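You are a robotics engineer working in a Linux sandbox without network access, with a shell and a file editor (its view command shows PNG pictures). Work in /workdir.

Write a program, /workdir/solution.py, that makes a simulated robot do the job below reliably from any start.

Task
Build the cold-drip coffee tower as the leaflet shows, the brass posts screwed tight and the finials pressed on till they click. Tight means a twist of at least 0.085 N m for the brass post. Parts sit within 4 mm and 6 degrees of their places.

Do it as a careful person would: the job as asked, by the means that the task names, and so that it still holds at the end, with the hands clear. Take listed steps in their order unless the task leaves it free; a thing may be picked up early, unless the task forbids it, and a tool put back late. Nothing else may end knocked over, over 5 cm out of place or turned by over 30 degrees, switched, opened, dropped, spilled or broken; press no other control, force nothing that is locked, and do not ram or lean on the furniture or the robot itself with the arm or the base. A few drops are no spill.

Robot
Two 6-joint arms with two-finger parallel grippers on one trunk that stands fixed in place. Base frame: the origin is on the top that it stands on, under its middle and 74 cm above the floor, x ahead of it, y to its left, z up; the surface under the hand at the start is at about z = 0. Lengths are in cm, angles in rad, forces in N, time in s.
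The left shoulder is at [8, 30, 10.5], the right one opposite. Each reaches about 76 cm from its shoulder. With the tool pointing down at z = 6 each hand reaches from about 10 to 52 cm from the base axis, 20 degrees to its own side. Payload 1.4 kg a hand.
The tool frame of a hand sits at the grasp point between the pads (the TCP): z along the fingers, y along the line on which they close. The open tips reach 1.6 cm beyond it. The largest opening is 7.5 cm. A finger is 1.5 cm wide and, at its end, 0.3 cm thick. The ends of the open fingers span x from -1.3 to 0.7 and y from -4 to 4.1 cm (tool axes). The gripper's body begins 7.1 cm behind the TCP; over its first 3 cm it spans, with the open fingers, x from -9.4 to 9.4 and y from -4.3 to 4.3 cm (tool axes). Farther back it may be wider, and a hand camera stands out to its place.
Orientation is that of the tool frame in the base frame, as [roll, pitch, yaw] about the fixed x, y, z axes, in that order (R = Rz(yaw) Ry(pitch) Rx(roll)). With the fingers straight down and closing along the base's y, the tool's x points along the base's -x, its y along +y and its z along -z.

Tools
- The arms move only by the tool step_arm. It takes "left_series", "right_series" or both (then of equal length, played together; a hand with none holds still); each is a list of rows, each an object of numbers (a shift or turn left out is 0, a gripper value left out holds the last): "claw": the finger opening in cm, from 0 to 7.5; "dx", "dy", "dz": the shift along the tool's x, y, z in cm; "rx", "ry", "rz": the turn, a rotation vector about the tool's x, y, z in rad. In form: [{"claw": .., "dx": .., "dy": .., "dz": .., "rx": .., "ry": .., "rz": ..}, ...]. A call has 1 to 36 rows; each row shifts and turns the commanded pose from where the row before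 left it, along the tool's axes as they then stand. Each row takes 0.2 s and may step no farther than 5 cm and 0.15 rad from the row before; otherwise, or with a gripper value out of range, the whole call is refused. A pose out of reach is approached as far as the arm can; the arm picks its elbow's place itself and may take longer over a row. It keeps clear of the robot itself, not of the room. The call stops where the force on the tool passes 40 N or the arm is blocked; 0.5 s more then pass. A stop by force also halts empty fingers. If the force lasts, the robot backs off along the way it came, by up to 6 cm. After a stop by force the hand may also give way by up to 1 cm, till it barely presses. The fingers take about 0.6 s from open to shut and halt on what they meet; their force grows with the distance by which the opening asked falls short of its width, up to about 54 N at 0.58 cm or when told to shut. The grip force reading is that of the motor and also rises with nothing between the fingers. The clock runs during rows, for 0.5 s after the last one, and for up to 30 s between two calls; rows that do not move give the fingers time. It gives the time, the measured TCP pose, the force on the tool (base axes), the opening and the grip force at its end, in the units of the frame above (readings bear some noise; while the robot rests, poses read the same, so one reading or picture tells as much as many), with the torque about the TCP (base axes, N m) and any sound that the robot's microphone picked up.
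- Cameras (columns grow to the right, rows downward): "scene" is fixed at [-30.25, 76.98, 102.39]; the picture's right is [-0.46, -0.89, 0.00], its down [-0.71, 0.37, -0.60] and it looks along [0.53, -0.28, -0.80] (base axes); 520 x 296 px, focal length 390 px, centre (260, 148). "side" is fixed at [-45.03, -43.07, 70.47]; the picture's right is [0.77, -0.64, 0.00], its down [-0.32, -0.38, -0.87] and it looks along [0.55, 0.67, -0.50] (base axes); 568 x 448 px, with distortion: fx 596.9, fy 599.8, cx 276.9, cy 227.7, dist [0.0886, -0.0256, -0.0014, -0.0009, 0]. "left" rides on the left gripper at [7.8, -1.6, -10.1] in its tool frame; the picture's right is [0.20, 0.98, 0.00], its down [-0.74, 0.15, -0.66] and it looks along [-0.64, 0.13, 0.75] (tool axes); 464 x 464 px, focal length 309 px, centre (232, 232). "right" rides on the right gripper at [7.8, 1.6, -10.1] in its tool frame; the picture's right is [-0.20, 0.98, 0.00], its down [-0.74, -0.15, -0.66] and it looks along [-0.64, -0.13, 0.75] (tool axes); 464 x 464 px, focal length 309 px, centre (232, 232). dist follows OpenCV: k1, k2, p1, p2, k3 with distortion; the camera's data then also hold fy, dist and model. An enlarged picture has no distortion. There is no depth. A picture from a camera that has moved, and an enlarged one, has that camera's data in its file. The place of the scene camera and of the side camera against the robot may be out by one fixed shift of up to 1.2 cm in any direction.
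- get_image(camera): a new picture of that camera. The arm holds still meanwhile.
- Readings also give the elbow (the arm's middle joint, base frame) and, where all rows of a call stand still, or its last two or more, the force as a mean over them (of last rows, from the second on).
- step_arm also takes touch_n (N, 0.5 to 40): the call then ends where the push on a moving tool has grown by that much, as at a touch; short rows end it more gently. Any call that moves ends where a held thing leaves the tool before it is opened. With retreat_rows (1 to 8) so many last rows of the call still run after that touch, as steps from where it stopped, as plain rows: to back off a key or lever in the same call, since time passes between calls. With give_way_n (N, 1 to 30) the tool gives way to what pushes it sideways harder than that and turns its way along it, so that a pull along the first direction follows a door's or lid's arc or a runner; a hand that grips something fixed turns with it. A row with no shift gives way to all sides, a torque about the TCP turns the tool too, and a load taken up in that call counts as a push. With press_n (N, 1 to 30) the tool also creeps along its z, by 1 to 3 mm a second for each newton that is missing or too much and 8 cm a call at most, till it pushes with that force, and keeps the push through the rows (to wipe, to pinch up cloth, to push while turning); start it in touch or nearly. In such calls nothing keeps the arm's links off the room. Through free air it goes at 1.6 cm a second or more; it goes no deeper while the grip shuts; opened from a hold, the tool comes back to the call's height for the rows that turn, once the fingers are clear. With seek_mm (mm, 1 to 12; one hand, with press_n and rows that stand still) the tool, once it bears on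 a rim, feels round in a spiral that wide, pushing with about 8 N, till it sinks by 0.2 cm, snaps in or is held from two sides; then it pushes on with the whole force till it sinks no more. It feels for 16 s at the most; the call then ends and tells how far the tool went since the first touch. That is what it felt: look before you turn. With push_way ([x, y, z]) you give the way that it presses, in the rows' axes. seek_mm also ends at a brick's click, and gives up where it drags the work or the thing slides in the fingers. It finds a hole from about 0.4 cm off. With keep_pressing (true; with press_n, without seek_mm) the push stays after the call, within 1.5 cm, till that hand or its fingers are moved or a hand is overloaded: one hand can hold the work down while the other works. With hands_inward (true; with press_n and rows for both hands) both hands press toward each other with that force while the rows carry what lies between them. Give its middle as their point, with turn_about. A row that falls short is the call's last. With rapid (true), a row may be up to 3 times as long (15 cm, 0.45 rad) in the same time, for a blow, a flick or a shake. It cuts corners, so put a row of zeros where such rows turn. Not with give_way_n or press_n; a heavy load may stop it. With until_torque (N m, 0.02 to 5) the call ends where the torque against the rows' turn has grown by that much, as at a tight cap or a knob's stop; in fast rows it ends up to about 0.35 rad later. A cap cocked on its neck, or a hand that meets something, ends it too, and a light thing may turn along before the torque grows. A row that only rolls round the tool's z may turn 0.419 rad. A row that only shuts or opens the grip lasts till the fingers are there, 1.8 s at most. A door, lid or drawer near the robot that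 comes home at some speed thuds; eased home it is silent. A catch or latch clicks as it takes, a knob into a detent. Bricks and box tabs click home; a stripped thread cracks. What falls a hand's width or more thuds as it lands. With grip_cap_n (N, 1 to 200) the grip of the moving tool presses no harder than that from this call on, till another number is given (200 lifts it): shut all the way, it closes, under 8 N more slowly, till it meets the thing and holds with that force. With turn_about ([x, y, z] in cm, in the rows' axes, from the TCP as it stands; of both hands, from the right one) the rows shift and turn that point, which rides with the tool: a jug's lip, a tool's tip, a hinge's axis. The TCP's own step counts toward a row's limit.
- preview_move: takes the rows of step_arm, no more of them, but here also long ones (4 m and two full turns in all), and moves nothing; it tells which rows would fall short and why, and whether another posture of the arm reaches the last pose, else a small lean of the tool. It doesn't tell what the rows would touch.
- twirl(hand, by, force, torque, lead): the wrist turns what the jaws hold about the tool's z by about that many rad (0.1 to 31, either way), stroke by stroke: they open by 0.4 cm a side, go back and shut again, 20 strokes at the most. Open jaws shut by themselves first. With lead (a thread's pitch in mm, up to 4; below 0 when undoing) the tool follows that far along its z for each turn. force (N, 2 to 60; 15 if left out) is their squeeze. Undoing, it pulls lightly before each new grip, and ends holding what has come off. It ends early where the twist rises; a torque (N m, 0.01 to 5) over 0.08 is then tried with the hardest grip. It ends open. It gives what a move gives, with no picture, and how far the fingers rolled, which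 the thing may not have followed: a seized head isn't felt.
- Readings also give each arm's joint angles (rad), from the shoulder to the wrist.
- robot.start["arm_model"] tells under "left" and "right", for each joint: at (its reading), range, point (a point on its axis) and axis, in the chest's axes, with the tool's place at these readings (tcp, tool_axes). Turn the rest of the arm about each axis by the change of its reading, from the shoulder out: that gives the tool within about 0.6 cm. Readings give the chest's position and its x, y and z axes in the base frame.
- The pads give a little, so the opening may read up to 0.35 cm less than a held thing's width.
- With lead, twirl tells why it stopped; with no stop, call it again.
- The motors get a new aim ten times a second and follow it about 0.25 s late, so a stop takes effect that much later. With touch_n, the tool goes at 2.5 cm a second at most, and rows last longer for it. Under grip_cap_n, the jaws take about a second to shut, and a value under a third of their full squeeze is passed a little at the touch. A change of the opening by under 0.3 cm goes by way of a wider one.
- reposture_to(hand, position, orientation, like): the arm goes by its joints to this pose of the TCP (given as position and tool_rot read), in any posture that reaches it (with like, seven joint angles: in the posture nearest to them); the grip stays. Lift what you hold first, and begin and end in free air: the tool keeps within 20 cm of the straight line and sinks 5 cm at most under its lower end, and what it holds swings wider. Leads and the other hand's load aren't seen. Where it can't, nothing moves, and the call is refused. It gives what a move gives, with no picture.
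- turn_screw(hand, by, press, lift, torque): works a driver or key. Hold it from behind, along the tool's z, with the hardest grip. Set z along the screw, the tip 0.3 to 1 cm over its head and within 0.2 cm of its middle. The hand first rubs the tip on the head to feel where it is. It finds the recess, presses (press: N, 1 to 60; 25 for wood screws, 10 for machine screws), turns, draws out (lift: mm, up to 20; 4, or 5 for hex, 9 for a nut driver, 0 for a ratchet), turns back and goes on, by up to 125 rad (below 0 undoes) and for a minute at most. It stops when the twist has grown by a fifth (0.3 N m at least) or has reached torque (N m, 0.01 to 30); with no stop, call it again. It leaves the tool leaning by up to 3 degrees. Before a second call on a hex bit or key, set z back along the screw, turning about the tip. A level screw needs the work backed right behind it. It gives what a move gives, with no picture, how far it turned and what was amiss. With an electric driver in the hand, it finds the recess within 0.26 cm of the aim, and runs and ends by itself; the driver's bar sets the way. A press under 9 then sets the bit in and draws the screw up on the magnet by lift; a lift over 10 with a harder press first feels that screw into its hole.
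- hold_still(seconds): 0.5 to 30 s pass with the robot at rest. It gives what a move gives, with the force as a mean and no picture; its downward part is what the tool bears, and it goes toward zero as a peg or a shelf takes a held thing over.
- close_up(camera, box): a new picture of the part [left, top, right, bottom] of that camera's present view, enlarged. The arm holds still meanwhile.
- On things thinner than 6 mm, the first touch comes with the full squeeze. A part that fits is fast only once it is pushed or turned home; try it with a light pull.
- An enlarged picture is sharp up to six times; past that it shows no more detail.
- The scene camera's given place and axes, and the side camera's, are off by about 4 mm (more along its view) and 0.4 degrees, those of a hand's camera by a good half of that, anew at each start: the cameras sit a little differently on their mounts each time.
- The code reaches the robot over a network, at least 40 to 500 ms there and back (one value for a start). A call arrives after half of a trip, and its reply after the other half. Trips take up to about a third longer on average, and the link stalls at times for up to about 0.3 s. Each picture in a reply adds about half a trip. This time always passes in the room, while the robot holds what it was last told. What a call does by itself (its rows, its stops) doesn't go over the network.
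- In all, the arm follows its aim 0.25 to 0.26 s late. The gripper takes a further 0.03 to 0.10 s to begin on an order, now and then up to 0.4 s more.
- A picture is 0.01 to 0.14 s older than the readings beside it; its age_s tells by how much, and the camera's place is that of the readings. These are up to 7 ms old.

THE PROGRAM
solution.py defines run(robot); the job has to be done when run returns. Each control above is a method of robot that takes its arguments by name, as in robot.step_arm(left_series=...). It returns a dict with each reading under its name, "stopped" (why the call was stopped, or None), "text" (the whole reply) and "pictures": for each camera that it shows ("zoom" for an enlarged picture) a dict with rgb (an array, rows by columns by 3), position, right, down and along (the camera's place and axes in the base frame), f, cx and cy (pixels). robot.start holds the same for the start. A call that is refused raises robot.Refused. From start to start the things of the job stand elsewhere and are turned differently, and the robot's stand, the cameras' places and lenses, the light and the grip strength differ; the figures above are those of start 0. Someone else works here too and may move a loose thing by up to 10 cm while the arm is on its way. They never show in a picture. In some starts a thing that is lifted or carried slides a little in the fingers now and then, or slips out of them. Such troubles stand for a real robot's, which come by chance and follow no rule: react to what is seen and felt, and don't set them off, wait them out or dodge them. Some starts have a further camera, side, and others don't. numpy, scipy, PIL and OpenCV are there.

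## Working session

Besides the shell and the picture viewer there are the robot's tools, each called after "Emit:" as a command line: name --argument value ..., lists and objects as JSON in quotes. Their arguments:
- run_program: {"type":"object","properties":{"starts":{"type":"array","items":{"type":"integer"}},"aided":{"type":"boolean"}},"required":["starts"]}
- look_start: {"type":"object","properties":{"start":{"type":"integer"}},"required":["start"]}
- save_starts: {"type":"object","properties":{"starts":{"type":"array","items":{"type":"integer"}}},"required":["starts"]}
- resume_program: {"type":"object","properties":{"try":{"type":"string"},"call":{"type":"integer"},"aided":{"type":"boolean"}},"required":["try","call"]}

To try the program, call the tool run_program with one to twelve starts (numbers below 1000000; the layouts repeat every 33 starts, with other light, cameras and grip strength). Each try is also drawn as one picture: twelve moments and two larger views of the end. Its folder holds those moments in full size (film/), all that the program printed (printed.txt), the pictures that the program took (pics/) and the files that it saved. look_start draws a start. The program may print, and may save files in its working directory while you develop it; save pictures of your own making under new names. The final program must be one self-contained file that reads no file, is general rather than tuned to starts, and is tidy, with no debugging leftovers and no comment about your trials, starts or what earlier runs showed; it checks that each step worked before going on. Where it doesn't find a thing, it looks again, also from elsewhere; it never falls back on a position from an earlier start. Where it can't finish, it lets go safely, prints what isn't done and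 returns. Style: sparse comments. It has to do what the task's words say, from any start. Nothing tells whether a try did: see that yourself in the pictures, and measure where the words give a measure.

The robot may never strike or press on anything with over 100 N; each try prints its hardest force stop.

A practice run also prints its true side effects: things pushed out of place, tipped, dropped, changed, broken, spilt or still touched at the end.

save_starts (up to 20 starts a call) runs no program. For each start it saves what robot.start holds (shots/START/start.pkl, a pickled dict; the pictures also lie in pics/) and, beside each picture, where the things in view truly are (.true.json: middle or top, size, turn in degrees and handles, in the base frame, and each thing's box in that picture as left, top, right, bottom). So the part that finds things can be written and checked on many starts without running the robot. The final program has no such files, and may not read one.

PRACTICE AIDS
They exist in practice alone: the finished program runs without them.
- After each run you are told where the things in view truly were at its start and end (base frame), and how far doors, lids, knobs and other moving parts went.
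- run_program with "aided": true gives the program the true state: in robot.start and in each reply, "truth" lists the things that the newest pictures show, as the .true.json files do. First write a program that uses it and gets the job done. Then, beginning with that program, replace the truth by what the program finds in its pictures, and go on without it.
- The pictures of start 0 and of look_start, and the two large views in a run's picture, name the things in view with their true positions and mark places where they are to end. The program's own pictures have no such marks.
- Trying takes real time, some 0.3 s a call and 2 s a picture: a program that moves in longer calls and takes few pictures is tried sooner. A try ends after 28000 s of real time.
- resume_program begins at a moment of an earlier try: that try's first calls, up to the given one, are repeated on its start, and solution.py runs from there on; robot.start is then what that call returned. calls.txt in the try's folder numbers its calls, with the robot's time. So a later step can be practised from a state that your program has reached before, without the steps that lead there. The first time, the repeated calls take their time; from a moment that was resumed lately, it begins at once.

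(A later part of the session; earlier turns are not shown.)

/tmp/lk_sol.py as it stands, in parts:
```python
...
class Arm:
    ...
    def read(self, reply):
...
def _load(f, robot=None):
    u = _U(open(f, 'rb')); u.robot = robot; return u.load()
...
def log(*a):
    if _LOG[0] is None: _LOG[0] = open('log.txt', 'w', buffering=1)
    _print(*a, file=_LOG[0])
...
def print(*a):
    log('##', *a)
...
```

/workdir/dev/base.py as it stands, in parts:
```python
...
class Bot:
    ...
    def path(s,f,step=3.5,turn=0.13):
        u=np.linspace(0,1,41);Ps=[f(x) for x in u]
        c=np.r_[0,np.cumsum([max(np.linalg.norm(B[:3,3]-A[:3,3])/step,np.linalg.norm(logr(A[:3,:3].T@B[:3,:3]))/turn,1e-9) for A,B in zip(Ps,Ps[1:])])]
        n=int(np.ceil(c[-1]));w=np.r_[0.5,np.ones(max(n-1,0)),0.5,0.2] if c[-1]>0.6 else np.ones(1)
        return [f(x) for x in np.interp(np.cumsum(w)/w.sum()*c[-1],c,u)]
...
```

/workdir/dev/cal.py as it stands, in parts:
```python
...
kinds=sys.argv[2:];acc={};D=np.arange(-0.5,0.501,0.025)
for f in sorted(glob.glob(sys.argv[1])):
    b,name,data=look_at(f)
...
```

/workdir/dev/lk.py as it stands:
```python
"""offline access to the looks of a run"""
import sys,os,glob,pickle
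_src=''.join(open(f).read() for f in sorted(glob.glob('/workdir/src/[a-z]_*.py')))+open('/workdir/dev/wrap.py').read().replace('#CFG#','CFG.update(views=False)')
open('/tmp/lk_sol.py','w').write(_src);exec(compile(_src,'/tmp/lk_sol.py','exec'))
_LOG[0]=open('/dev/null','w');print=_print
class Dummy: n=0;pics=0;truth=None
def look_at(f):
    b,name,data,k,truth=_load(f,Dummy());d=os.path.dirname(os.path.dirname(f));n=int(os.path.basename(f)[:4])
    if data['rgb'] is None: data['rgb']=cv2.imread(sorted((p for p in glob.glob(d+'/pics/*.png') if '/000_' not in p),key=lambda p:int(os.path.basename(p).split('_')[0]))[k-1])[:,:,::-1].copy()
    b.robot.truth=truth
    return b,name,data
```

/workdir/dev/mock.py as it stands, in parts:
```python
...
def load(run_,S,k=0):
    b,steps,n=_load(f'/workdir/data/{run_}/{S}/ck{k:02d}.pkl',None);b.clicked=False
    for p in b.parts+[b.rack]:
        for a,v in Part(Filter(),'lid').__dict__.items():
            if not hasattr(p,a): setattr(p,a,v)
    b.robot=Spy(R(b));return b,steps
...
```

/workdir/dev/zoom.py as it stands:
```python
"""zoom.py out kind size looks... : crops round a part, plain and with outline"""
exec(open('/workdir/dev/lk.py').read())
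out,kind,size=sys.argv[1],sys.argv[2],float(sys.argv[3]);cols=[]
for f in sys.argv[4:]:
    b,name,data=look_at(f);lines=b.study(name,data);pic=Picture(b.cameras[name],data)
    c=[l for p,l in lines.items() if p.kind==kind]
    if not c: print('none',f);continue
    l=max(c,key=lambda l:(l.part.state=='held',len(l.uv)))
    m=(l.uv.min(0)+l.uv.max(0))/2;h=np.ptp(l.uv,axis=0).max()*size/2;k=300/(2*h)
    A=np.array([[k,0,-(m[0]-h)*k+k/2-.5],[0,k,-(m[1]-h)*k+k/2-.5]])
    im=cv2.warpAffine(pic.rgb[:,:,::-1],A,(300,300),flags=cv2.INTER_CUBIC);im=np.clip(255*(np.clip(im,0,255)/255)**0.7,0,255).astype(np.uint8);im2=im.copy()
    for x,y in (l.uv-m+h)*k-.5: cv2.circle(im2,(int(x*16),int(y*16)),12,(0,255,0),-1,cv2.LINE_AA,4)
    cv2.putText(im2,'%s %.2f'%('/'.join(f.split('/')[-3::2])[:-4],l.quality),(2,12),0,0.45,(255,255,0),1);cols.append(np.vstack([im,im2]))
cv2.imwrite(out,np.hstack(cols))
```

View /workdir/my/t.png

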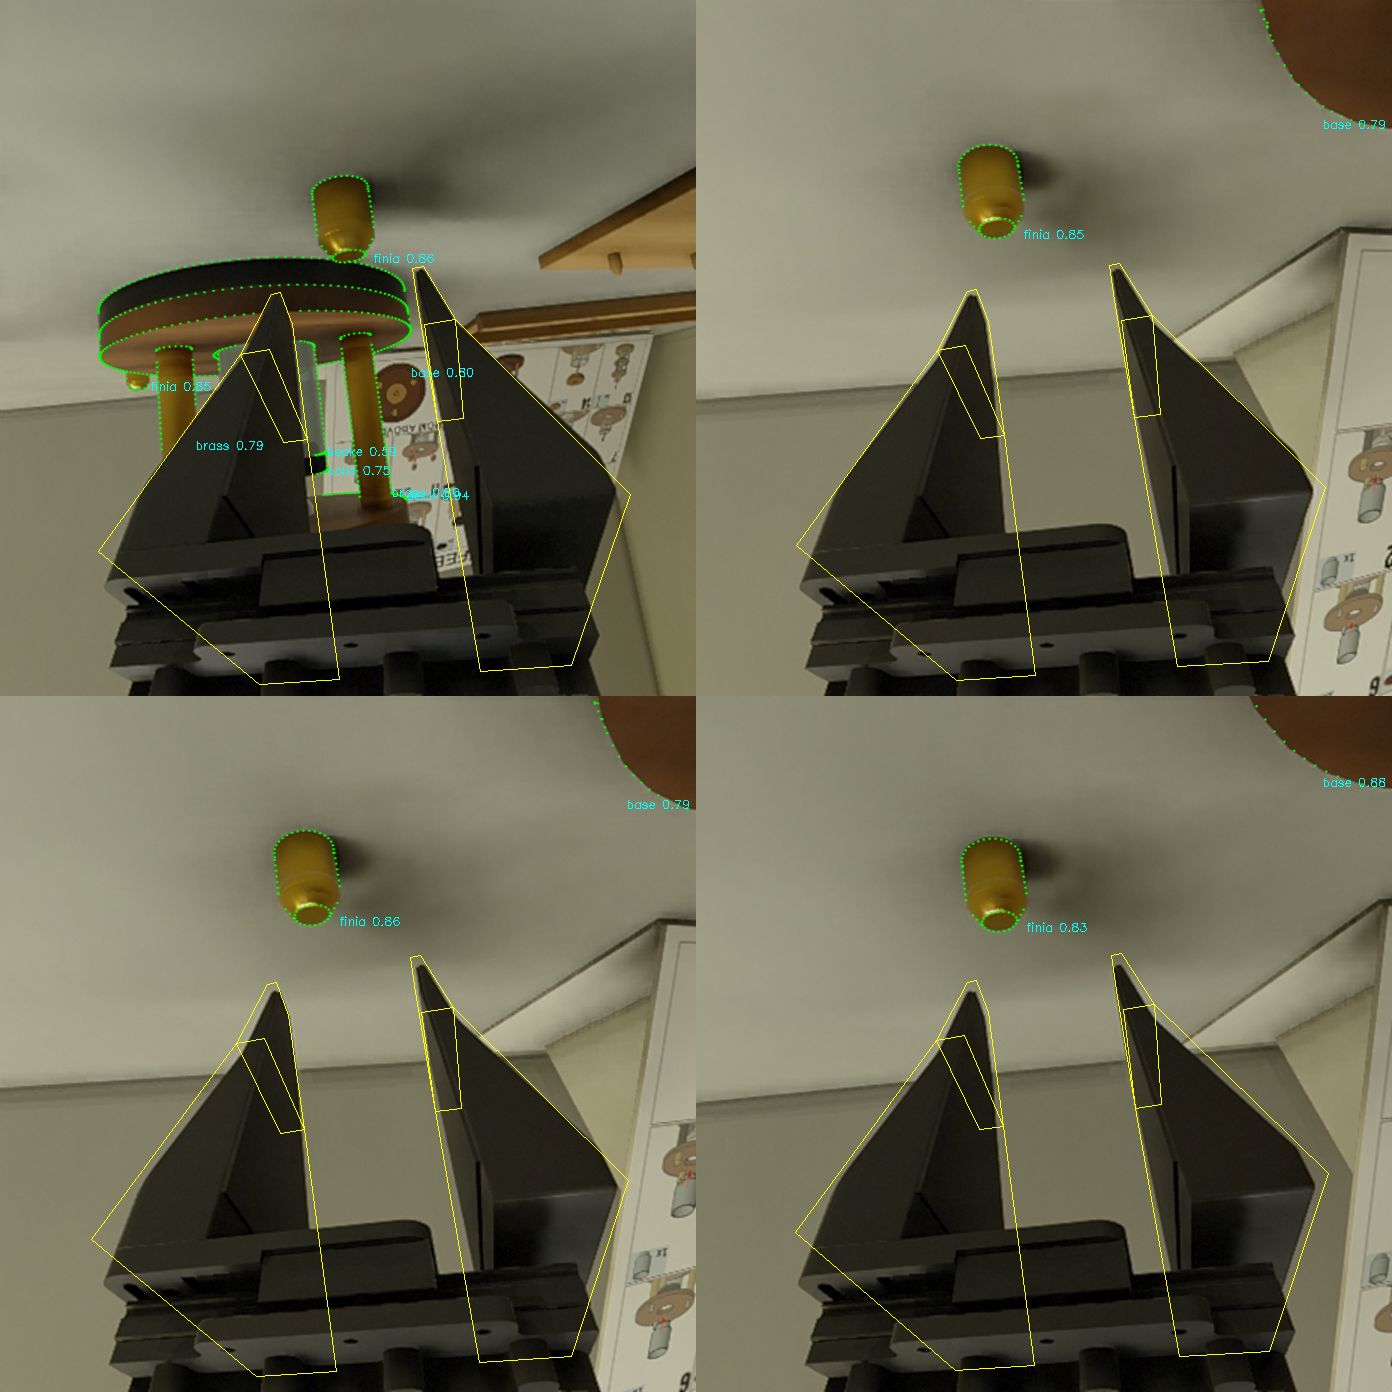

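```bash
cd /workdir; export OMP_NUM_THREADS=1; cat > /tmp/t.py <<'E'
import pickle,numpy as np,glob
np.set_printoptions(precision=2,suppress=True,linewidth=200)
M=pickle.load(open('data/023/19/moves.pkl','rb'))
for m in M:
    if 484<m['n']<600 and m['side']=='right': print(m['n'],(m['reading']-m['expected'])[:3,3],m['free'],m['moves'],m['F'])
for f in sorted(glob.glob('data/023/*/moves.pkl')):
    M=pickle.load(open(f,'rb'));e=np.array([np.linalg.norm((m['reading']-m['expected'])[:3,3]) for m in M if m['free'] and not m['stopped']])
    print(f,np.percentile(e,[50,90,99]),(e>1).sum(),[m['n'] for m in M if m['free'] and not m['stopped'] and np.linalg.norm((m['reading']-m['expected'])[:3,3])>1][:12])
E
python /tmp/t.py | cut -c1-170 | awk 'NR<40 || /data/'; awk '/^STEP 14/{f=1} /^STEP 15/{f=0} f' data/023/19/log.txt | cut -c1-260 | tail -16
```

```text
485 [-0.17 -0.1  -0.18] True 97 [2.6 1.6 2.8]
486 [ 0.04  0.02 -0.06] True 98 [4.3 1.4 3.4]
488 [-0.01  0.07  0.  ] True 99 [0.8 1.3 0.4]
490 [-0.09 -0.03 -0.09] False 99 [3.1 0.8 3.7]
491 [-0.02 -0.02  0.02] False 99 [2.8 2.  2.1]
492 [-0.04  0.01 -0.11] False 99 [2.8 1.9 3.1]
493 [0.03 0.04 0.06] False 99 [2.3 2.  3. ]
494 [0.23 0.1  0.23] False 99 [1.6 0.5 3.9]
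495 [1.3  0.67 1.45] False 99 [ 0.2  0.2 11.7]
496 [ 0.01 -0.    0.13] False 99 [-2.7 -1.8 -3.1]
498 [0.18 0.04 0.18] True 100 [-3.1 -0.6 -2.7]
500 [-0.02 -0.01 -0.03] True 101 [1.6 0.9 1. ]
502 [ 0.09 -0.03 -0.02] True 102 [-0.9  1.5  0.7]
504 [0.13 0.09 0.02] True 103 [-0.4 -1.   1.2]
506 [-0.01 -0.03 -0.  ] True 104 [-1.7  1.2 -2.4]
507 [-0.06  0.1   0.1 ] True 105 [-1.9 -1.7 -3.5]
509 [-0.05 -0.2  -0.1 ] True 106 [1.6 1.4 2.5]
510 [ 0.02 -0.05  0.03] True 107 [1.  1.4 2.2]
512 [ 0.05 -0.07  0.02] False 107 [1.4 2.5 2.7]
513 [-0.09 -0.    0.03] False 107 [3.3 1.5 3.6]
514 [-0.1   0.01 -0.1 ] False 107 [2.5 2.2 3. ]
515 [ 0.03 -0.03 -0.05] False 107 [1.6 1.  2.7]
516 [0.13 0.11 0.15] False 107 [1.4 0.5 4.4]
517 [0.92 0.85 1.05] False 107 [-2.6 -1.7  7.8]
519 [-0.13 -0.35  0.2 ] True 108 [-2.2 -1.1 -3.1]
521 [0.63 0.9  0.09] True 108 [5.4 0.2 1.3]
523 [1.11 1.22 0.41] True 108 [ 0.1 -0.9  2.2]
525 [1.16 1.37 0.33] True 108 [ 0.1 -1.2  2.1]
528 [0.84 0.82 0.23] True 108 [ 0.5  0.8 -3. ]
529 [0.92 0.84 0.11] True 108 [-0.6 -0.1 -1.8]
531 [1.04 1.16 0.31] True 108 [-1.1 -1.   0.6]
533 [1.27 1.26 0.4 ] True 108 [ 0.  -0.3  1.8]
536 [0.88 0.73 0.32] True 108 [-0.1  0.7 -2.8]
537 [0.91 0.87 0.13] True 108 [-1.5  0.2 -2.6]
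539 [1.09 1.16 0.36] True 108 [ 0.5 -0.8  2.5]
541 [1.3  1.21 0.28] True 108 [0.  0.3 1.9]
544 [0.87 0.75 0.24] True 108 [ 1.1  0.3 -1.9]
545 [0.86 0.93 0.22] True 108 [-3.3 -1.  -1.8]
547 [1.07 1.2  0.28] True 108 [-0.2 -0.5  1.5]
data/023/13/moves.pkl [0.15 0.28 0.36] 0 []
data/023/14/moves.pkl [0.14 0.44 0.76] 2 [693, 694]
data/023/15/moves.pkl [0.17 0.3  0.43] 1 [492]
data/023/16/moves.pkl [0.17 0.32 0.45] 0 []
data/023/17/moves.pkl [0.15 0.29 0.42] 0 []
data/023/18/moves.pkl [0.16 0.33 0.48] 0 []
data/023/19/moves.pkl [0.16 1.09 1.83] 29 [106, 521, 523, 525, 528, 529, 531, 533, 536, 537, 539, 541]
data/023/20/moves.pkl [0.15 0.29 0.67] 1 [626]
data/023/21/moves.pkl [0.13 0.26 0.45] 0 []
data/023/22/moves.pkl [0.13 0.23 0.91] 1 [102]
data/023/23/moves.pkl [0.14 0.24 0.37] 0 []
data/023/24/moves.pkl [0.16 0.31 0.87] 2 [151, 155]
   511 look right f776 cpu0.2 deckB:0.79/19 finiaH:0.80/68 blackB:0.81/17 
      held est-true [ 0.27 -0.06  0.01] tilt est 0.5 true 0 true [33.5, -8.2, 25.2]
 < line_up None off [-0.02 -0.03  1.64] h 1.64 tilt 0.5 cpu0.2
   512 t1102 step r n4   [33.0, -7.71, 27.0] F [1.4, 2.5, 2.7] Tz -0.07 w 1.66 59.5  
   513 t1104 step r n4   [32.87, -7.64, 26.67] F [3.3, 1.5, 3.6] Tz 0.0 w 1.66 60.1  
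   514 t1106 step r n4   [32.8, -7.56, 26.19] F [2.5, 2.2, 3.0] Tz -0.01 w 1.66 60.2  
   515 t1108 step r n4   [33.02, -7.7, 25.9] F [1.6, 1.0, 2.7] Tz -0.02 w 1.66 60.0  
   516 t1109 step r n2   [33.13, -7.57, 25.86] F [1.4, 0.5, 4.4] Tz 0.04 w 1.66 60.1  
 < lower True off [0.17 0.13 0.12] h 0.15 tilt 0.9 cpu0.0
 > press_home right
   517 t1111 step r n5   [33.01, -7.76, 25.57] F [-2.6, -1.7, 7.8] Tz 0.07 w 1.66 59.3  heard: snap
   518 t1113 step r n1 claw 3.2  [33.03, -7.66, 25.77] F [0.1, -0.3, -0.2] Tz 0.0 w 3.16 0.1  right hand out of reach, approached as far as the arm can: row 1 (row 1: the arm can't take that pose from this posture; short by 0.0 cm and 0.087 rad)
   519 t1115 step r n4   [32.92, -8.06, 29.24] F [-2.2, -1.1, -3.1] Tz -0.03 w 3.16 0.0  
 > confirm right Part(finial [33.79 -8.24 22.47] tilt 0.5) Place(finial [33.78 -8.24 22.47])
   520 look right f309 cpu0.2 deckB:0.84/51 finiaB:0.82/100 finiaB:0.84/68 
 < confirm None miss [ 0.   -0.05  0.  ] tilt 1.6 cpu0.2
```

```bash
cd /workdir; sed -n '/^STEP 1 /,/^STEP 2 /p' data/023/22/log.txt | cut -c1-210 | head -42; echo; sed -n '/^STEP 2 /,/^STEP 3 /p' data/023/24/log.txt | cut -c1-210 | head -50
```

```text
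STEP 1 brass call 93 t 228.0 cpu 13
 > carry Place(brass [23.98 31.89  0.77]) Place(brass [33.78 12.23  2.69])
 > plan Place(brass [23.98 31.89  0.77]) Place(brass [33.78 12.23  2.69])
 < plan [St(l brass h-10 lean22 cost0.3 at [24.92 37.31  0.81]) .. St(l brass h-36 lean22 cost0.4 at [33.78 12.23  2.69])]  cpu1.3
 > take St(l brass h-10 lean22 cost0.3 at [24.92 37.31  0.81])
   94 t234 step l n12 claw 4.1  [24.43, 37.5, 17.42] F [1.4, -0.2, 1.4] Tz 0.02 w 4.11 0.1  
   95 look left f309 cpu0.2 baseB:0.92/61 deckL:0.91/87 deckL:0.92/72 brassL:0.92/81 brassL:0.86/90 brassB:0.89/100 blackL:0.64/20 blackL:0.84/42 valveL:0.77/75 
   96 t237 step l n8   [24.69, 37.6, 8.93] F [0.5, 0.6, 1.8] Tz 0.04 w 4.11 0.1  
   97 t238 step l n1 claw 0.0 {'grip_cap_n': 200} [24.69, 37.59, 8.9] F [-2.0, -2.5, 0.6] Tz 0.05 w 1.59 52.8  
   98 t240 step l n7   [24.62, 37.5, 17.19] F [-1.7, -1.2, -3.6] Tz -0.02 w 1.62 52.5  
 > set_down St(l brass h-36 lean22 cost0.4 at [33.73 12.24  2.69])
   99 t243 step l n9   [33.23, 11.98, 17.36] F [-3.0, 1.9, -3.5] Tz -0.02 w 1.62 53.3  
   100 look left f309 cpu0.3 baseB:0.94/36 lidL:0.83/58 narroL:0.63/10 wideL:0.75/100 filteL:0.81/12 finiaL:0.86/100 brassH:0.57/75 brassB:0.90/100 
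      held est-true [ 0.24 -0.08  2.41] tilt est 2.7 true 4 true [33.2, 12.4, 12.8]
   101 t246 step l n5   [32.93, 12.04, 13.21] F [2.2, -1.4, 1.5] Tz -0.01 w 1.62 52.6  
   102 t247 step l n5   [34.08, 11.3, 12.65] F [-0.2, -0.4, 12.8] Tz 0.02 w 1.61 53.0  
   103 look left f772 cpu0.2 baseB:0.74/23 wideL:0.69/9 finiaL:0.79/100 brassH:0.43/32 
      held est-true [ 0.23 -0.11  2.08] tilt est 3.1 true 16 true [33.8, 11.8, 8.3]
   104 t250 step l n4   [34.42, 11.16, 12.65] F [-3.0, -0.2, 4.2] Tz 0.05 w 1.61 52.8  
   105 look left f772 cpu0.2 baseB:0.71/24 wideL:0.71/7 finiaL:0.80/100 brassH:0.44/33 
      held est-true [ 0.36 -0.14  2.05] tilt est 2.0 true 17 true [33.9, 11.8, 8.3]
   106 t252 step l n4   [34.45, 11.19, 12.6] F [-0.9, -0.3, 8.9] Tz 0.01 w 1.61 53.1  
   107 look left f772 cpu0.2 baseB:0.74/24 wideL:0.70/8 finiaL:0.81/100 brassH:0.44/33 
      held est-true [ 0.39 -0.16  2.03] tilt est 2.0 true 17 true [33.9, 11.8, 8.3]
   108 t254 step l n4   [34.49, 11.11, 12.55] F [-1.3, 0.0, 9.7] Tz 0.01 w 1.61 53.1  
   109 look left f772 cpu0.4 baseB:0.75/24 wideL:0.69/8 finiaL:0.82/100 brassH:0.44/33 
      held est-true [ 0.35 -0.21  2.02] tilt est 1.9 true 18 true [34.0, 11.8, 8.3]
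 < line_up None off [ 0.76 -0.78  1.77] h 1.90 tilt 1.9 cpu1.3
   110 t257 step l n6   [34.68, 11.07, 12.47] F [-1.2, -0.2, 9.8] Tz 0.01 w 1.61 53.2  
 < lower  off [ 0.99 -0.88  1.6 ] h 1.74 tilt 2.5 cpu0.0
   111 t260 step l n14   [34.52, 11.33, 12.56] F [2.8, -2.7, 5.7] Tz 0.06 w 1.61 52.9  
 < twist None off [ 0.78 -0.54  1.66] h 1.72 tilt 1.7 cpu0.0
   112 t262 step l n5   [34.49, 11.35, 12.5] F [1.5, -2.7, 8.5] Tz 0.05 w 1.61 52.8  
 < lower  off [ 0.74 -0.49  1.58] h 1.69 tilt 1.7 cpu0.0
   113 t264 step l n4   [34.51, 11.35, 12.45] F [-1.3, 0.7, 8.3] Tz -0.03 w 1.61 53.0  
   114 look left f772 cpu0.4 baseB:0.71/25 wideL:0.73/6 finiaL:0.82/100 brassH:0.40/33 
      held est-true [ 0.55 -0.35  2.  ] tilt est 1.6 true 21 true [33.8, 12.2, 8.2]
   115 look left f309 cpu0.3 baseB:0.88/36 lidL:0.78/24 narroL:0.63/37 wideL:0.75/93 finiaL:0.92/100 brassH:0.51/93 brassB:0.86/100 
      held est-true [ 0.07 -0.03  0.82] tilt est 0.7 true 21 true [33.8, 12.2, 8.2]
   116 t267 step l n4   [33.99, 11.87, 12.8] F [-0.5, -0.8, -2.7] Tz 0.03 w 1.61 52.5  
   117 look left f772 cpu0.3 baseB:0.78/25 wideL:0.79/2 finiaL:0.84/98 brassH:0.62/41 
      held est-true [ 0.44 -0.24 -0.12] tilt est 8.3 true 22 true [33.2, 12.8, 8.4]

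STEP 2 brass call 142 t 342.2 cpu 17
 > carry Place(brass [28.56 44.83  0.77]) Place(brass [33.68 21.85  2.7 ])
 > plan Place(brass [28.56 44.83  0.77]) Place(brass [33.68 21.85  2.7 ])
 < plan [St(l brass h24 lean22 cost0.3 at [28.56 44.83  0.77]) .. St(l brass h-17 lean22 cost0.3 at [33.68 21.85  2.7 ])]  cpu0.8
 > take St(l brass h24 lean22 cost0.3 at [28.56 44.83  0.77])
   143 t347 step l n13 claw 4.1  [28.08, 45.15, 17.85] F [2.6, 0.5, 1.8] Tz 0.06 w 4.12 0.0  
   144 look left f309 cpu0.3 deckL:0.92/100 deckL:0.87/78 brassL:0.81/93 blackL:0.86/60 valveL:0.85/100 
   145 t350 step l n8   [28.33, 45.13, 9.51] F [-0.1, -0.5, 1.5] Tz -0.03 w 4.12 0.1  
   146 t351 step l n1 claw 0.0 {'grip_cap_n': 200} [28.43, 45.1, 9.48] F [1.6, 1.3, 2.4] Tz 0.0 w 1.61 57.1  
   147 t353 step l n7   [28.33, 45.01, 17.67] F [-2.5, -1.0, -4.1] Tz -0.03 w 1.56 57.0  
 > set_down St(l brass h-17 lean23 cost0.3 at [33.68 21.84  2.7 ])
   148 t356 step l n11   [33.1, 21.64, 18.21] F [2.1, -0.2, 0.9] Tz -0.03 w 1.56 57.0  
   149 look left f309 cpu0.5 baseB:0.92/46 deckL:0.92/56 beakeL:0.74/45 narroL:0.74/100 finiaL:0.88/100 brassB:0.90/69 brassB:0.88/100 brassH:0.52/74 
      held est-true [-0.53  9.78  7.24] tilt est 2.4 true 0 true [33.8, 12.2, 8.3]
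   150 t359 step l n5   [32.88, 21.62, 13.87] F [2.4, 0.2, 0.9] Tz -0.04 w 1.56 57.0  
   151 t360 step l n5   [34.33, 21.06, 13.13] F [0.1, 0.9, 9.2] Tz 0.0 w 1.56 57.5  
   152 look left f772 cpu0.3 baseB:0.84/36 brassB:0.84/28 brassH:0.62/34 
      held est-true [-7.82  4.5   2.09] tilt est 14.3 true 0 true [42.0, 17.0, 8.3]
   153 t362 step l n6   [33.92, 21.47, 13.32] F [0.8, -2.5, 6.3] Tz 0.06 w 1.56 56.8  
   154 look left f772 cpu0.3 baseB:0.84/23 narroL:0.74/20 brassB:0.89/42 brassH:0.48/32 
      held est-true [-8.    4.64  2.76] tilt est 8.5 true 0 true [42.0, 17.0, 8.3]
   155 t364 step l n5   [34.04, 21.46, 13.18] F [0.0, -1.7, 5.0] Tz 0.06 w 1.56 56.7  
   156 look left f772 cpu0.4 baseB:0.89/14 narroL:0.59/28 brassB:0.88/48 brassH:0.39/38 
      held est-true [-7.42  4.5   2.63] tilt est 3.3 true 0 true [42.0, 17.0, 8.3]
   157 look left f309 cpu0.5 baseB:0.89/22 deckL:0.79/14 narroL:0.66/100 finiaL:0.91/59 brassB:0.87/87 brassB:0.87/77 brassH:0.36/70 
      held est-true [-7.41  4.48  2.61] tilt est 3.4 true 0 true [42.0, 17.0, 8.3]
   158 t367 step l n5   [33.81, 21.55, 17.42] F [-2.0, -1.4, -3.6] Tz 0.01 w 1.56 56.6  
## the brass is not seen in the fingers; trying again
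 > set_down St(l brass h-5 lean52 cost0.5 at [33.63 21.85  2.7 ])
   159 t369 step l n4   [33.08, 21.45, 17.36] F [-1.1, 1.0, -4.5] Tz -0.05 w 1.56 56.8  
   160 look left f309 cpu0.4 baseB:0.88/7 deckL:0.87/38 narroL:0.68/100 brassB:0.86/91 brassB:0.89/51 brassH:0.40/74 
      held est-true [-0.4   9.63  6.66] tilt est 0.7 true 0 true [33.8, 12.2, 8.3]
   161 look left f309 cpu0.3 baseB:0.73/7 deckL:0.82/40 narroL:0.61/100 brassB:0.84/91 brassB:0.88/51 brassH:0.32/84 
      held est-true [-0.45  9.7   6.64] tilt est 0.8 true 0 true [33.8, 12.2, 8.3]
## the brass is not seen in the fingers; trying again
 > set_down St(l brass h-23 lean52 cost0.5 at [33.64 21.86  2.7 ])
   162 t372 step l n8   [33.03, 21.99, 17.23] F [2.5, -1.6, 1.5] Tz 0.04 w 1.56 56.9  
   163 look left f309 cpu0.3 baseB:0.97/10 deckL:0.90/13 beakeL:0.74/39 narroL:0.71/79 finiaL:0.94/42 brassB:0.88/97 brassB:0.88/65 brassH:0.74/62 
      held est-true [-0.77 10.02  4.59] tilt est 21.4 true 0 true [33.8, 12.2, 8.3]
## the brass has to be set down in another way; trying again
 > put_aside left
 > set_down St(l brass h97 lean72 cost0.9 at [11.6 55.2  0. ])
   164 t378 step l n23   [11.91, 53.96, 18.84] F [1.9, -0.3, 0.6] Tz -0.06 w 1.56 57.1  
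   165 look left f309 cpu0.2 brassH:0.80/60 
      held est-true [-22.11  42.48   6.07] tilt est 1.6 true 0 true [33.8, 12.2, 8.3]
   166 t380 step l n7   [11.83, 54.28, 12.51] F [-0.4, -0.5, 1.7] Tz -0.04 w 1.56 56.5  
   167 t382 step l n5   [11.56, 54.47, 11.1] F [-0.5, -0.9, 2.3] Tz 0.0 w 1.56 57.1  
   168 look left f772 cpu0.2 brassH:0.97/22 
      held est-true [-22.29  42.71  -2.07] tilt est 1.0 true 0 true [33.8, 12.2, 8.3]
   169 t383 step l n2   [11.68, 54.55, 11.34] F [1.2, 0.2, -1.3] Tz 0.07 w 1.56 56.6  
```

```bash
cd /workdir; export OMP_NUM_THREADS=1; python dev/zoom.py my/t1.png collar 1.3 data/023/16/looks/0264.pkl data/023/23/looks/0246.pkl data/022/12/looks/0246.pkl data/023/14/looks/0220.pkl; python dev/zoom.py my/t2.png spreader 1.3 data/022/2/looks/0324.pkl data/023/15/looks/0400.pkl;  python dev/zoom.py my/t3.png lid 1.3 data/023/18/looks/0599.pkl data/023/23/looks/0585.pkl; python -c "
import cv2,numpy as np
a,b,c=[cv2.imread('my/t%d.png'%i) for i in (1,2,3)];cv2.imwrite('my/t.png',np.vstack([a,np.hstack([b,c])]))"
```

```text
(no output)
```

View /workdir/my/t.png

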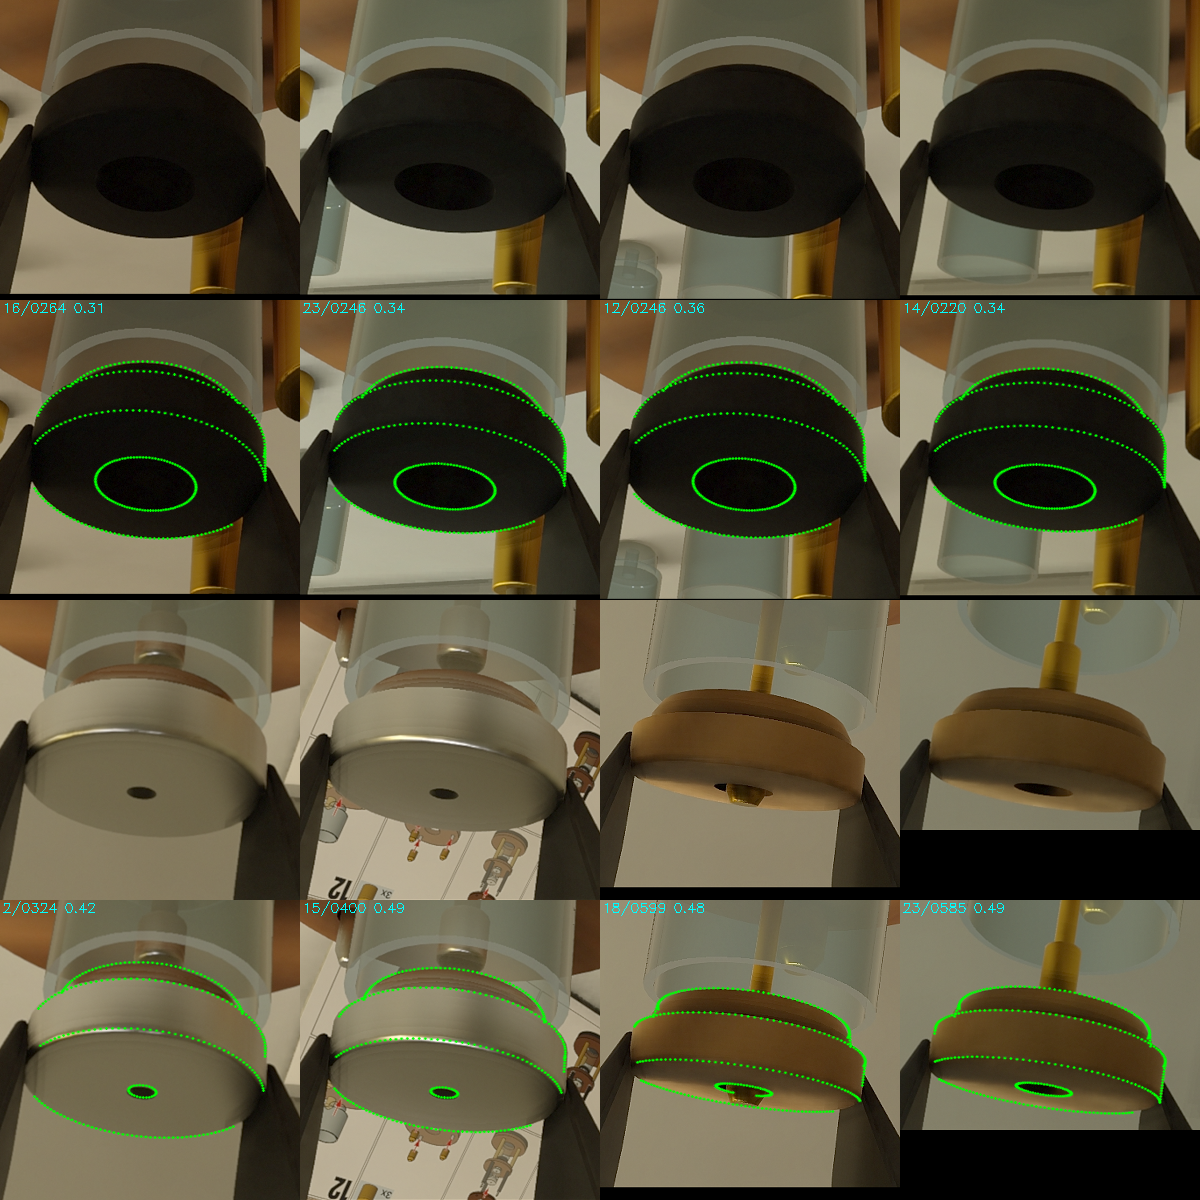

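```bash
cd /workdir; export OMP_NUM_THREADS=1; mkdir -p /tmp/sel; python - <<'E'
import re,glob,os
n=0
for f in sorted(glob.glob('/workdir/data/023/*/log.txt')):
    d=os.path.dirname(f)
    for l in open(f):
        m=re.match(r'\s+(\d+) look \w+ f(\d+) .*(sprea|lid|colla|narro|wide|beake|filte)H',l)
        if m and int(m.group(2))>400: print(d+'/looks/%04d.pkl'%int(m.group(1)),file=open('/tmp/sel/list','a' if n else 'w'));n+=1
print(n)
E
sed -i 's/for f in sorted(glob.glob(sys.argv\[1\])):/for f in (open(sys.argv[1]).read().split() if os.path.isfile(sys.argv[1]) and not sys.argv[1].endswith("pkl") else sorted(glob.glob(sys.argv[1]))):/' dev/cal.py; time python dev/cal.py /tmp/sel/list spreader lid collar narrow wide beaker filter
```

```text
157
beaker   0 b n 2645 r 2.80 z 0.00 now 0.68 | r 2.83 z 0.08 (0.69) | r 2.58 z 0.40 (0.15)
beaker   0 i n 3730 r 2.55 z 7.40 now 0.36 | r 2.80 z 7.40 (0.52) | r 2.55 z 7.40 (0.36)
beaker   0 s n 3897 r 2.80 z 0.00 now 0.83 | r 2.80 z 0.00 (0.83) | r 2.58 z 0.00 (0.10)
beaker   0 t n 3137 r 2.80 z 7.40 now 0.53 | r 2.80 z 7.40 (0.53) | r 2.55 z 7.40 (0.37)
collar   0 b n  395 r 2.33 z 0.00 now 0.31 | r 2.41 z 0.10 (0.50) | r 2.68 z 0.50 (0.49)
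collar   0 s n    2 r 2.33 z 0.00 now 0.10 | r 2.41 z 0.00 (0.93) | r 2.73 z 0.00 (0.31)
collar   1 b n  672 r 2.80 z 0.70 now 0.56 | r 2.80 z 0.68 (0.59) | r 2.48 z 0.20 (0.25)
collar   1 i n 1472 r 1.20 z 1.70 now 0.30 | r 1.23 z 1.73 (0.34) | r 0.75 z 1.20 (0.14)
collar   1 s n  135 r 2.80 z 0.00 now 0.72 | r 2.80 z 0.00 (0.72) | r 2.98 z 0.00 (0.16)
collar   1 t n 1493 r 2.80 z 1.70 now 0.47 | r 2.80 z 1.70 (0.47) | r 3.28 z 1.35 (0.21)
filter   0 b n 1125 r 2.00 z 0.00 now 0.27 | r 2.00 z 0.33 (0.49) | r 2.03 z 0.05 (0.32)
filter   0 t n 2113 r 2.00 z 0.30 now 0.58 | r 2.00 z 0.30 (0.58) | r 2.40 z -0.02 (0.18)
filter   1 s n  699 r 0.32 z 0.00 now 0.61 | r 0.30 z 0.00 (0.69) | r 0.65 z 0.00 (0.17)
filter   2 b n  297 r 0.54 z 2.60 now 0.27 | r 0.57 z 2.58 (0.45) | r 0.57 z 3.08 (0.19)
filter   2 s n  205 r 0.54 z 0.00 now 0.72 | r 0.54 z 0.00 (0.72) | r 0.39 z 0.00 (0.18)
filter   2 t n  611 r 0.54 z 3.70 now 0.27 | r 0.04 z 3.43 (0.29) | r 0.52 z 3.68 (0.27)
lid      0 b n 1831 r 2.43 z 0.00 now 0.33 | r 2.38 z 0.00 (0.62) | r 2.51 z 0.23 (0.21)
lid      0 s n  252 r 2.43 z 0.00 now 0.52 | r 2.46 z 0.00 (0.56) | r 2.00 z 0.00 (0.06)
lid      1 b n 1723 r 2.90 z 0.70 now 0.35 | r 2.93 z 0.70 (0.41) | r 2.90 z 0.20 (0.22)
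lid      1 i n 1495 r 0.71 z 1.70 now 0.46 | r 0.74 z 1.70 (0.51) | r 0.21 z 1.83 (0.38)
lid      1 s n  327 r 2.90 z 0.00 now 0.58 | r 2.93 z 0.00 (0.58) | r 3.13 z 0.00 (0.14)
lid      1 t n 2801 r 2.90 z 1.70 now 0.32 | r 2.85 z 1.70 (0.34) | r 2.55 z 1.75 (0.27)
narrow   0 b n 1345 r 1.72 z 0.00 now 0.11 | r 1.82 z 0.00 (0.40) | r 2.07 z -0.20 (0.16)
narrow   1 s n  110 r 1.90 z 0.00 now 0.68 | r 1.93 z 0.00 (0.73) | r 1.42 z 0.00 (0.06)
narrow   2 b n 1961 r 2.40 z 1.55 now 0.36 | r 2.40 z 1.58 (0.40) | r 2.43 z 2.05 (0.19)
narrow   2 i n 2755 r 2.15 z 6.60 now 0.34 | r 2.40 z 6.60 (0.43) | r 2.15 z 6.60 (0.34)
narrow   2 s n 3347 r 2.40 z 0.00 now 0.81 | r 2.40 z 0.00 (0.81) | r 2.25 z 0.00 (0.14)
narrow   2 t n 3098 r 2.40 z 6.60 now 0.48 | r 2.40 z 6.60 (0.48) | r 2.15 z 6.60 (0.37)
spreader 0 b n  716 r 1.93 z 0.00 now 0.20 | r 1.91 z 0.00 (0.27) | r 1.78 z -0.07 (0.26)
spreader 0 s n   14 r 1.93 z 0.00 now 0.22 | r 1.98 z 0.00 (0.41) | r 2.21 z 0.00 (0.26)
spreader 1 b n  745 r 2.40 z 0.70 now 0.32 | r 2.40 z 0.68 (0.42) | r 1.90 z 1.20 (0.15)
spreader 1 i n  387 r 0.28 z 1.70 now 0.43 | r 0.31 z 1.73 (0.76) | r 0.01 z 1.90 (0.47)
spreader 1 s n   34 r 2.40 z 0.00 now 0.66 | r 2.40 z 0.00 (0.66) | r 2.00 z 0.00 (0.18)
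spreader 1 t n 1457 r 2.40 z 1.70 now 0.49 | r 2.35 z 1.73 (0.50) | r 2.68 z 1.98 (0.17)
wide     0 b n  674 r 1.72 z 0.00 now 0.44 | r 1.75 z 0.03 (0.44) | r 1.97 z -0.32 (0.14)
wide     2 b n  862 r 2.90 z 1.75 now 0.48 | r 2.90 z 1.75 (0.48) | r 2.90 z 2.25 (0.16)
wide     2 i n 3313 r 2.65 z 7.20 now 0.36 | r 2.90 z 7.20 (0.38) | r 2.65 z 7.20 (0.36)
wide     2 s n 2481 r 2.90 z 0.00 now 0.62 | r 2.88 z 0.00 (0.66) | r 2.55 z 0.00 (0.09)
wide     2 t n 3402 r 2.90 z 7.20 now 0.39 | r 2.90 z 7.20 (0.39) | r 2.65 z 7.20 (0.37)
real	0m53.704s
user	0m53.829s
sys	0m0.428s
```

```bash
cd /workdir; for s in 023/20 023/24 022/3 022/7; do grep -B4 "slipped" data/$s/log.txt | grep -v "^--" | cut -c1-250; done; grep -m1 SURVEY data/023/20/log.txt | cut -c1-200; ls runs/023_start20/film
```

```text
   501 t913 step l n1 claw 0.0 {'grip_cap_n': 200} [18.57, 35.32, 2.36] F [-0.3, 0.2, 2.0] Tz 0.04 w 1.66 58.8  
   502 t915 step l n7   [18.54, 35.17, 11.54] F [-0.3, -1.8, -1.2] Tz -0.01 w 1.66 58.8  
 > set_down St(l finial h-48 lean28 cost2.3 at [33.75 12.1  22.43])
   503 t918 step l n14   [22.43, 23.5, 30.7] F [0.2, -1.1, 1.9] Tz 0.09 w 0.0 45.3 stopped in row 10 (left hand): the held thing left the tool; the commanded pose is now the measured one heard: thud | stopped in row 10 (left hand): the held thing lef
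## the finial slipped out of the fingers; trying again
   356 t724 step l n1 claw 0.0 {'grip_cap_n': 200} [17.0, 14.43, 3.05] F [-0.1, -0.3, 1.2] Tz 0.06 w 4.69 56.9  
   357 t726 step l n7   [17.14, 14.44, 12.21] F [0.2, 0.8, -3.1] Tz 0.02 w 4.69 56.9  
 > set_down St(l spreader h-29 lean22 cost1.7 at [36.14 16.94 16.97])
   358 t728 step l n13   [27.04, 9.47, 26.26] F [0.7, -0.9, 2.0] Tz -0.03 w 0.02 43.6 stopped in row 9 (left hand): the held thing left the tool; the commanded pose is now the measured one heard: thud | stopped in row 9 (left hand): the held thing le
## the spreader slipped out of the fingers; trying again
   327 look right f309 cpu0.4 baseB:0.84/13 lidL:0.83/43 wideL:0.76/34 spreaL:0.76/100 
   328 t688 step r n9   [28.21, -35.57, 3.33] F [0.4, 1.0, 1.2] Tz -0.04 w 7.17 0.1  
   329 t690 step r n1 claw 0.0 {'grip_cap_n': 200} [28.22, -35.63, 3.33] F [-3.3, 2.6, 4.4] Tz -0.06 w 4.61 56.3  
   330 t693 step r n7   [28.18, -35.48, 12.35] F [-1.8, 0.9, -1.8] Tz -0.01 w 0.0 33.0 stopped in row 7 (right hand): the held thing left the tool; the commanded pose is now the measured one stopped in row 7 (right hand): the held thing left the tool
## the spreader slipped out of the fingers; trying again
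## no clear way for the left arm; trying again
 > put_aside left
 > set_down St(l deck h-84 lean45 cost4.9 at [ 30.8 -31.2   0. ])
   431 t861 step l n24   [37.43, -18.65, 20.67] F [3.6, -5.1, 4.6] Tz 0.02 w 0.0 31.9 stopped in row 17 (left hand): the held thing left the tool; the commanded pose is now the measured one heard: thud, thud | stopped in row 17 (left hand): the held 
## the deck slipped out of the fingers; trying again
   411 look left f309 cpu0.2 deckL:0.87/63 
   412 t915 step l n8   [45.59, 68.32, 3.5] F [-1.9, -2.0, -0.9] Tz -0.02 w 7.51 0.1  
   413 t917 step l n1 claw 0.0 {'grip_cap_n': 200} [45.69, 68.55, 3.57] F [0.4, 0.0, 0.3] Tz 0.01 w 4.99 55.2  
   414 t919 step l n6   [45.57, 68.62, 11.05] F [-0.8, -1.0, -0.3] Tz -0.02 w 0.0 42.4 stopped in row 6 (left hand): the held thing left the tool; the commanded pose is now the measured one stopped in row 6 (left hand): the held thing left the tool; 
## the deck slipped out of the fingers; trying again
SURVEY 35 t 44.7 pics 24 cpu 12 Part(base [36.63 16.97 -0.  ] tilt 0.1) Part(deck [43.86 36.07  1.4 ] tilt 0.0) Part(deck [43.9  53.25  1.39] tilt 0.2) Part(collar [12.7   9.76 -0.03] tilt 0.1) Part(l
00_0s.png
01_45s.png
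02_80s.png
03_131s.png
04_192s.png
05_278s.png
06_348s.png
07_497s.png
08_685s.png
09_845s.png
10_993s.png
11_1140s.png
```

View /workdir/runs/023_start20/film.png

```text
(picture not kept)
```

```bash
cd /workdir; export OMP_NUM_THREADS=1; cat > /tmp/t.py <<'E'
exec(open('/workdir/dev/lk.py').read())
for d,n0,name in (('023/20',503,'brass finial'),('023/21',495,'black post'),('023/22',140,'brass post')):
    seen={}
    for f in sorted(glob.glob(f'data/{d}/looks/*.pkl')):
        n=int(f[-8:-4])
        if n<n0: continue
        b,nm,data,k,truth=_load(f,Dummy())
        for t in truth or []:
            if t['name']==name: seen.setdefault((tuple(t['centre']),t['tilt']),[]).append(n)
    for k,v in seen.items(): print(d,k,len(v),v[:8])
E
python /tmp/t.py; sed -n '/slipped/,$p' data/023/20/log.txt | grep -v "step \| > peek" | cut -c1-180 | awk 'NR<14 || /##|STEP|take/' | head -50
```

```text
023/20 ((12.9, 18.4, 1.1), 0) 24 [505, 507, 509, 511, 512, 514, 516, 518]
023/20 ((33.5, 12.3, 26.8), 1) 1 [558]
023/20 ((33.5, 12.2, 25.1), 0) 1 [561]
023/20 ((33.7, 12.2, 23.6), 0) 35 [569, 572, 574, 576, 578, 580, 581, 583]
023/21 ((37.0, -8.0, 18.2), 0) 140 [497, 499, 501, 503, 506, 508, 510, 512]
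023/21 ((32.7, 7.0, 0.8), 90) 140 [497, 499, 501, 503, 506, 508, 510, 512]
023/21 ((21.1, 20.8, 6.3), 0) 12 [497, 499, 501, 503, 506, 508, 510, 512]
023/21 ((28.6, -3.2, 23.9), 1) 1 [526]
023/21 ((28.6, -3.1, 20.0), 1) 1 [529]
023/21 ((28.7, -3.0, 20.0), 1) 1 [531]
023/21 ((28.7, -3.2, 18.1), 0) 125 [539, 541, 543, 545, 548, 550, 552, 554]
023/22 ((24.1, 31.8, 6.7), 0) 6 [140, 141, 143, 145, 147, 149]
023/22 ((33.3, 3.8, 0.9), 90) 233 [140, 141, 143, 145, 147, 149, 154, 157]
023/22 ((33.8, 12.2, 15.2), 1) 1 [154]
023/22 ((33.7, 12.3, 9.9), 0) 1 [157]
023/22 ((33.7, 12.2, 8.6), 0) 2 [165, 168]
023/22 ((33.7, 12.2, 8.3), 0) 223 [203, 205, 207, 209, 211, 213, 214, 216]
## the finial slipped out of the fingers; trying again
   505 look right f309 cpu0.4 baseB:0.81/50 deckB:0.71/19 deckB:0.57/6 collaB:0.78/7 lidL:0.72/72 beakeB:0.97/8 finiaL:0.83/100 brassB:0.85/60 brassB:0.64/14 blackB:0.79/65 blackB:
   507 look right f309 cpu0.4 baseB:0.81/63 deckB:0.85/45 deckB:0.86/32 beakeB:0.85/18 narroB:0.71/28 spreaB:0.72/51 finiaL:0.84/100 brassB:0.62/28 brassB:0.68/55 brassB:0.43/25 bl
   509 look right f309 cpu0.3 lidL:0.87/14 finiaL:0.86/100 valveL:0.67/100 MISSING finial
   511 look left f309 cpu0.5 baseB:0.87/77 deckB:0.83/61 deckB:0.73/7 collaB:0.68/23 beakeB:0.89/21 narroB:0.83/23 wideL:0.86/17 spreaB:0.73/51 brassB:0.90/23 brassB:0.81/50 brassB
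   512 look side f1700 cpu0.3 lidL:0.79/100 wideL:0.74/100 finiaL:0.87/100 blackB:0.75/14 MISSING finial
   514 look right f309 cpu0.5 baseB:0.82/79 deckB:0.81/60 deckB:0.83/36 collaB:0.86/14 beakeB:0.79/32 narroB:0.64/14 spreaB:0.74/25 finiaL:0.78/100 brassB:0.76/40 brassB:0.73/60 br
   516 look right f309 cpu0.2 lidL:0.91/23 finiaL:0.83/100 MISSING finial
   518 look right f309 cpu0.2 baseB:0.84/26 finiaL:0.83/100 valveL:0.71/73 MISSING finial
   520 look right f309 cpu0.2 baseB:0.82/18 finiaL:0.84/100 valveL:0.62/90 MISSING finial
   522 look right f309 cpu0.4 baseB:0.83/42 deckB:0.86/15 collaB:0.63/14 lidL:0.77/58 beakeB:0.72/17 finiaL:0.87/100 brassB:0.83/28 brassB:0.63/46 blackB:0.70/35 MISSING finial
 > carry Place(finial [12.77 18.2   0.02]) Place(finial [33.7  12.1  22.47])
 > plan Place(finial [12.77 18.2   0.02]) Place(finial [33.7  12.1  22.47])
 > take St(l finial h12 lean28 cost2.9 at [12.77 18.2   0.02])
## the left arm was stopped: out of reach; trying again
 > take St(l finial h-132 lean28 cost2.9 at [12.77 18.19  0.03])
STEP 15 finial call 569 t 1018.7 cpu 88
 > take St(r finial h-60 lean22 cost2.6 at [ 23.4  -62.47   0.01])
## the finial is not where it was; trying again
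 > take St(l finial h48 lean34 cost3.0 at [40.2  64.46 -0.  ])
## the finial is not where it was; trying again
 > take St(l finial h66 lean34 cost3.0 at [33.6  60.55 -0.  ])
## the finial is not where it was; trying again
 > take St(l finial h42 lean45 cost3.1 at [30.92 73.15 -0.  ])
## the left arm was stopped: stopped in row 11 (left hand): the force on the tool passed its limit at 44 N (the readings are from after the stop); the commanded pose is now the mea
 > take St(l finial h36 lean45 cost3.4 at [30.92 73.15 -0.  ])
## the left arm was stopped: stopped in row 4 (left hand): the force on the tool passed its limit at 40 N (the readings are from after the stop); the commanded pose is now the meas
 > take St(l finial h36 lean40 cost3.3 at [30.92 73.15 -0.  ])
## the left arm was stopped: stopped in row 4 (left hand): the force on the tool passed its limit at 40 N (the readings are from after the stop); the commanded pose is now the meas
 > take St(l finial h78 lean34 cost3.2 at [30.92 73.15 -0.  ])
## the left arm was stopped: stopped in row 3 (left hand): the arm was blocked (forearm on something outside); the commanded pose is now the measured one; trying again
 > take St(l finial h42 lean40 cost3.3 at [30.92 73.15 -0.  ])
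## the left arm was stopped: stopped in row 4 (left hand): the arm was blocked; the commanded pose is now the measured one; trying again
 > take St(l finial h102 lean45 cost3.3 at [30.92 73.15 -0.  ])
## the finial is not where it was; trying again
 > take St(l finial h18 lean45 cost3.1 at [36.69 62.44 -0.01])
    self.take(start)
  File "solution.py", line 1717, in take
```

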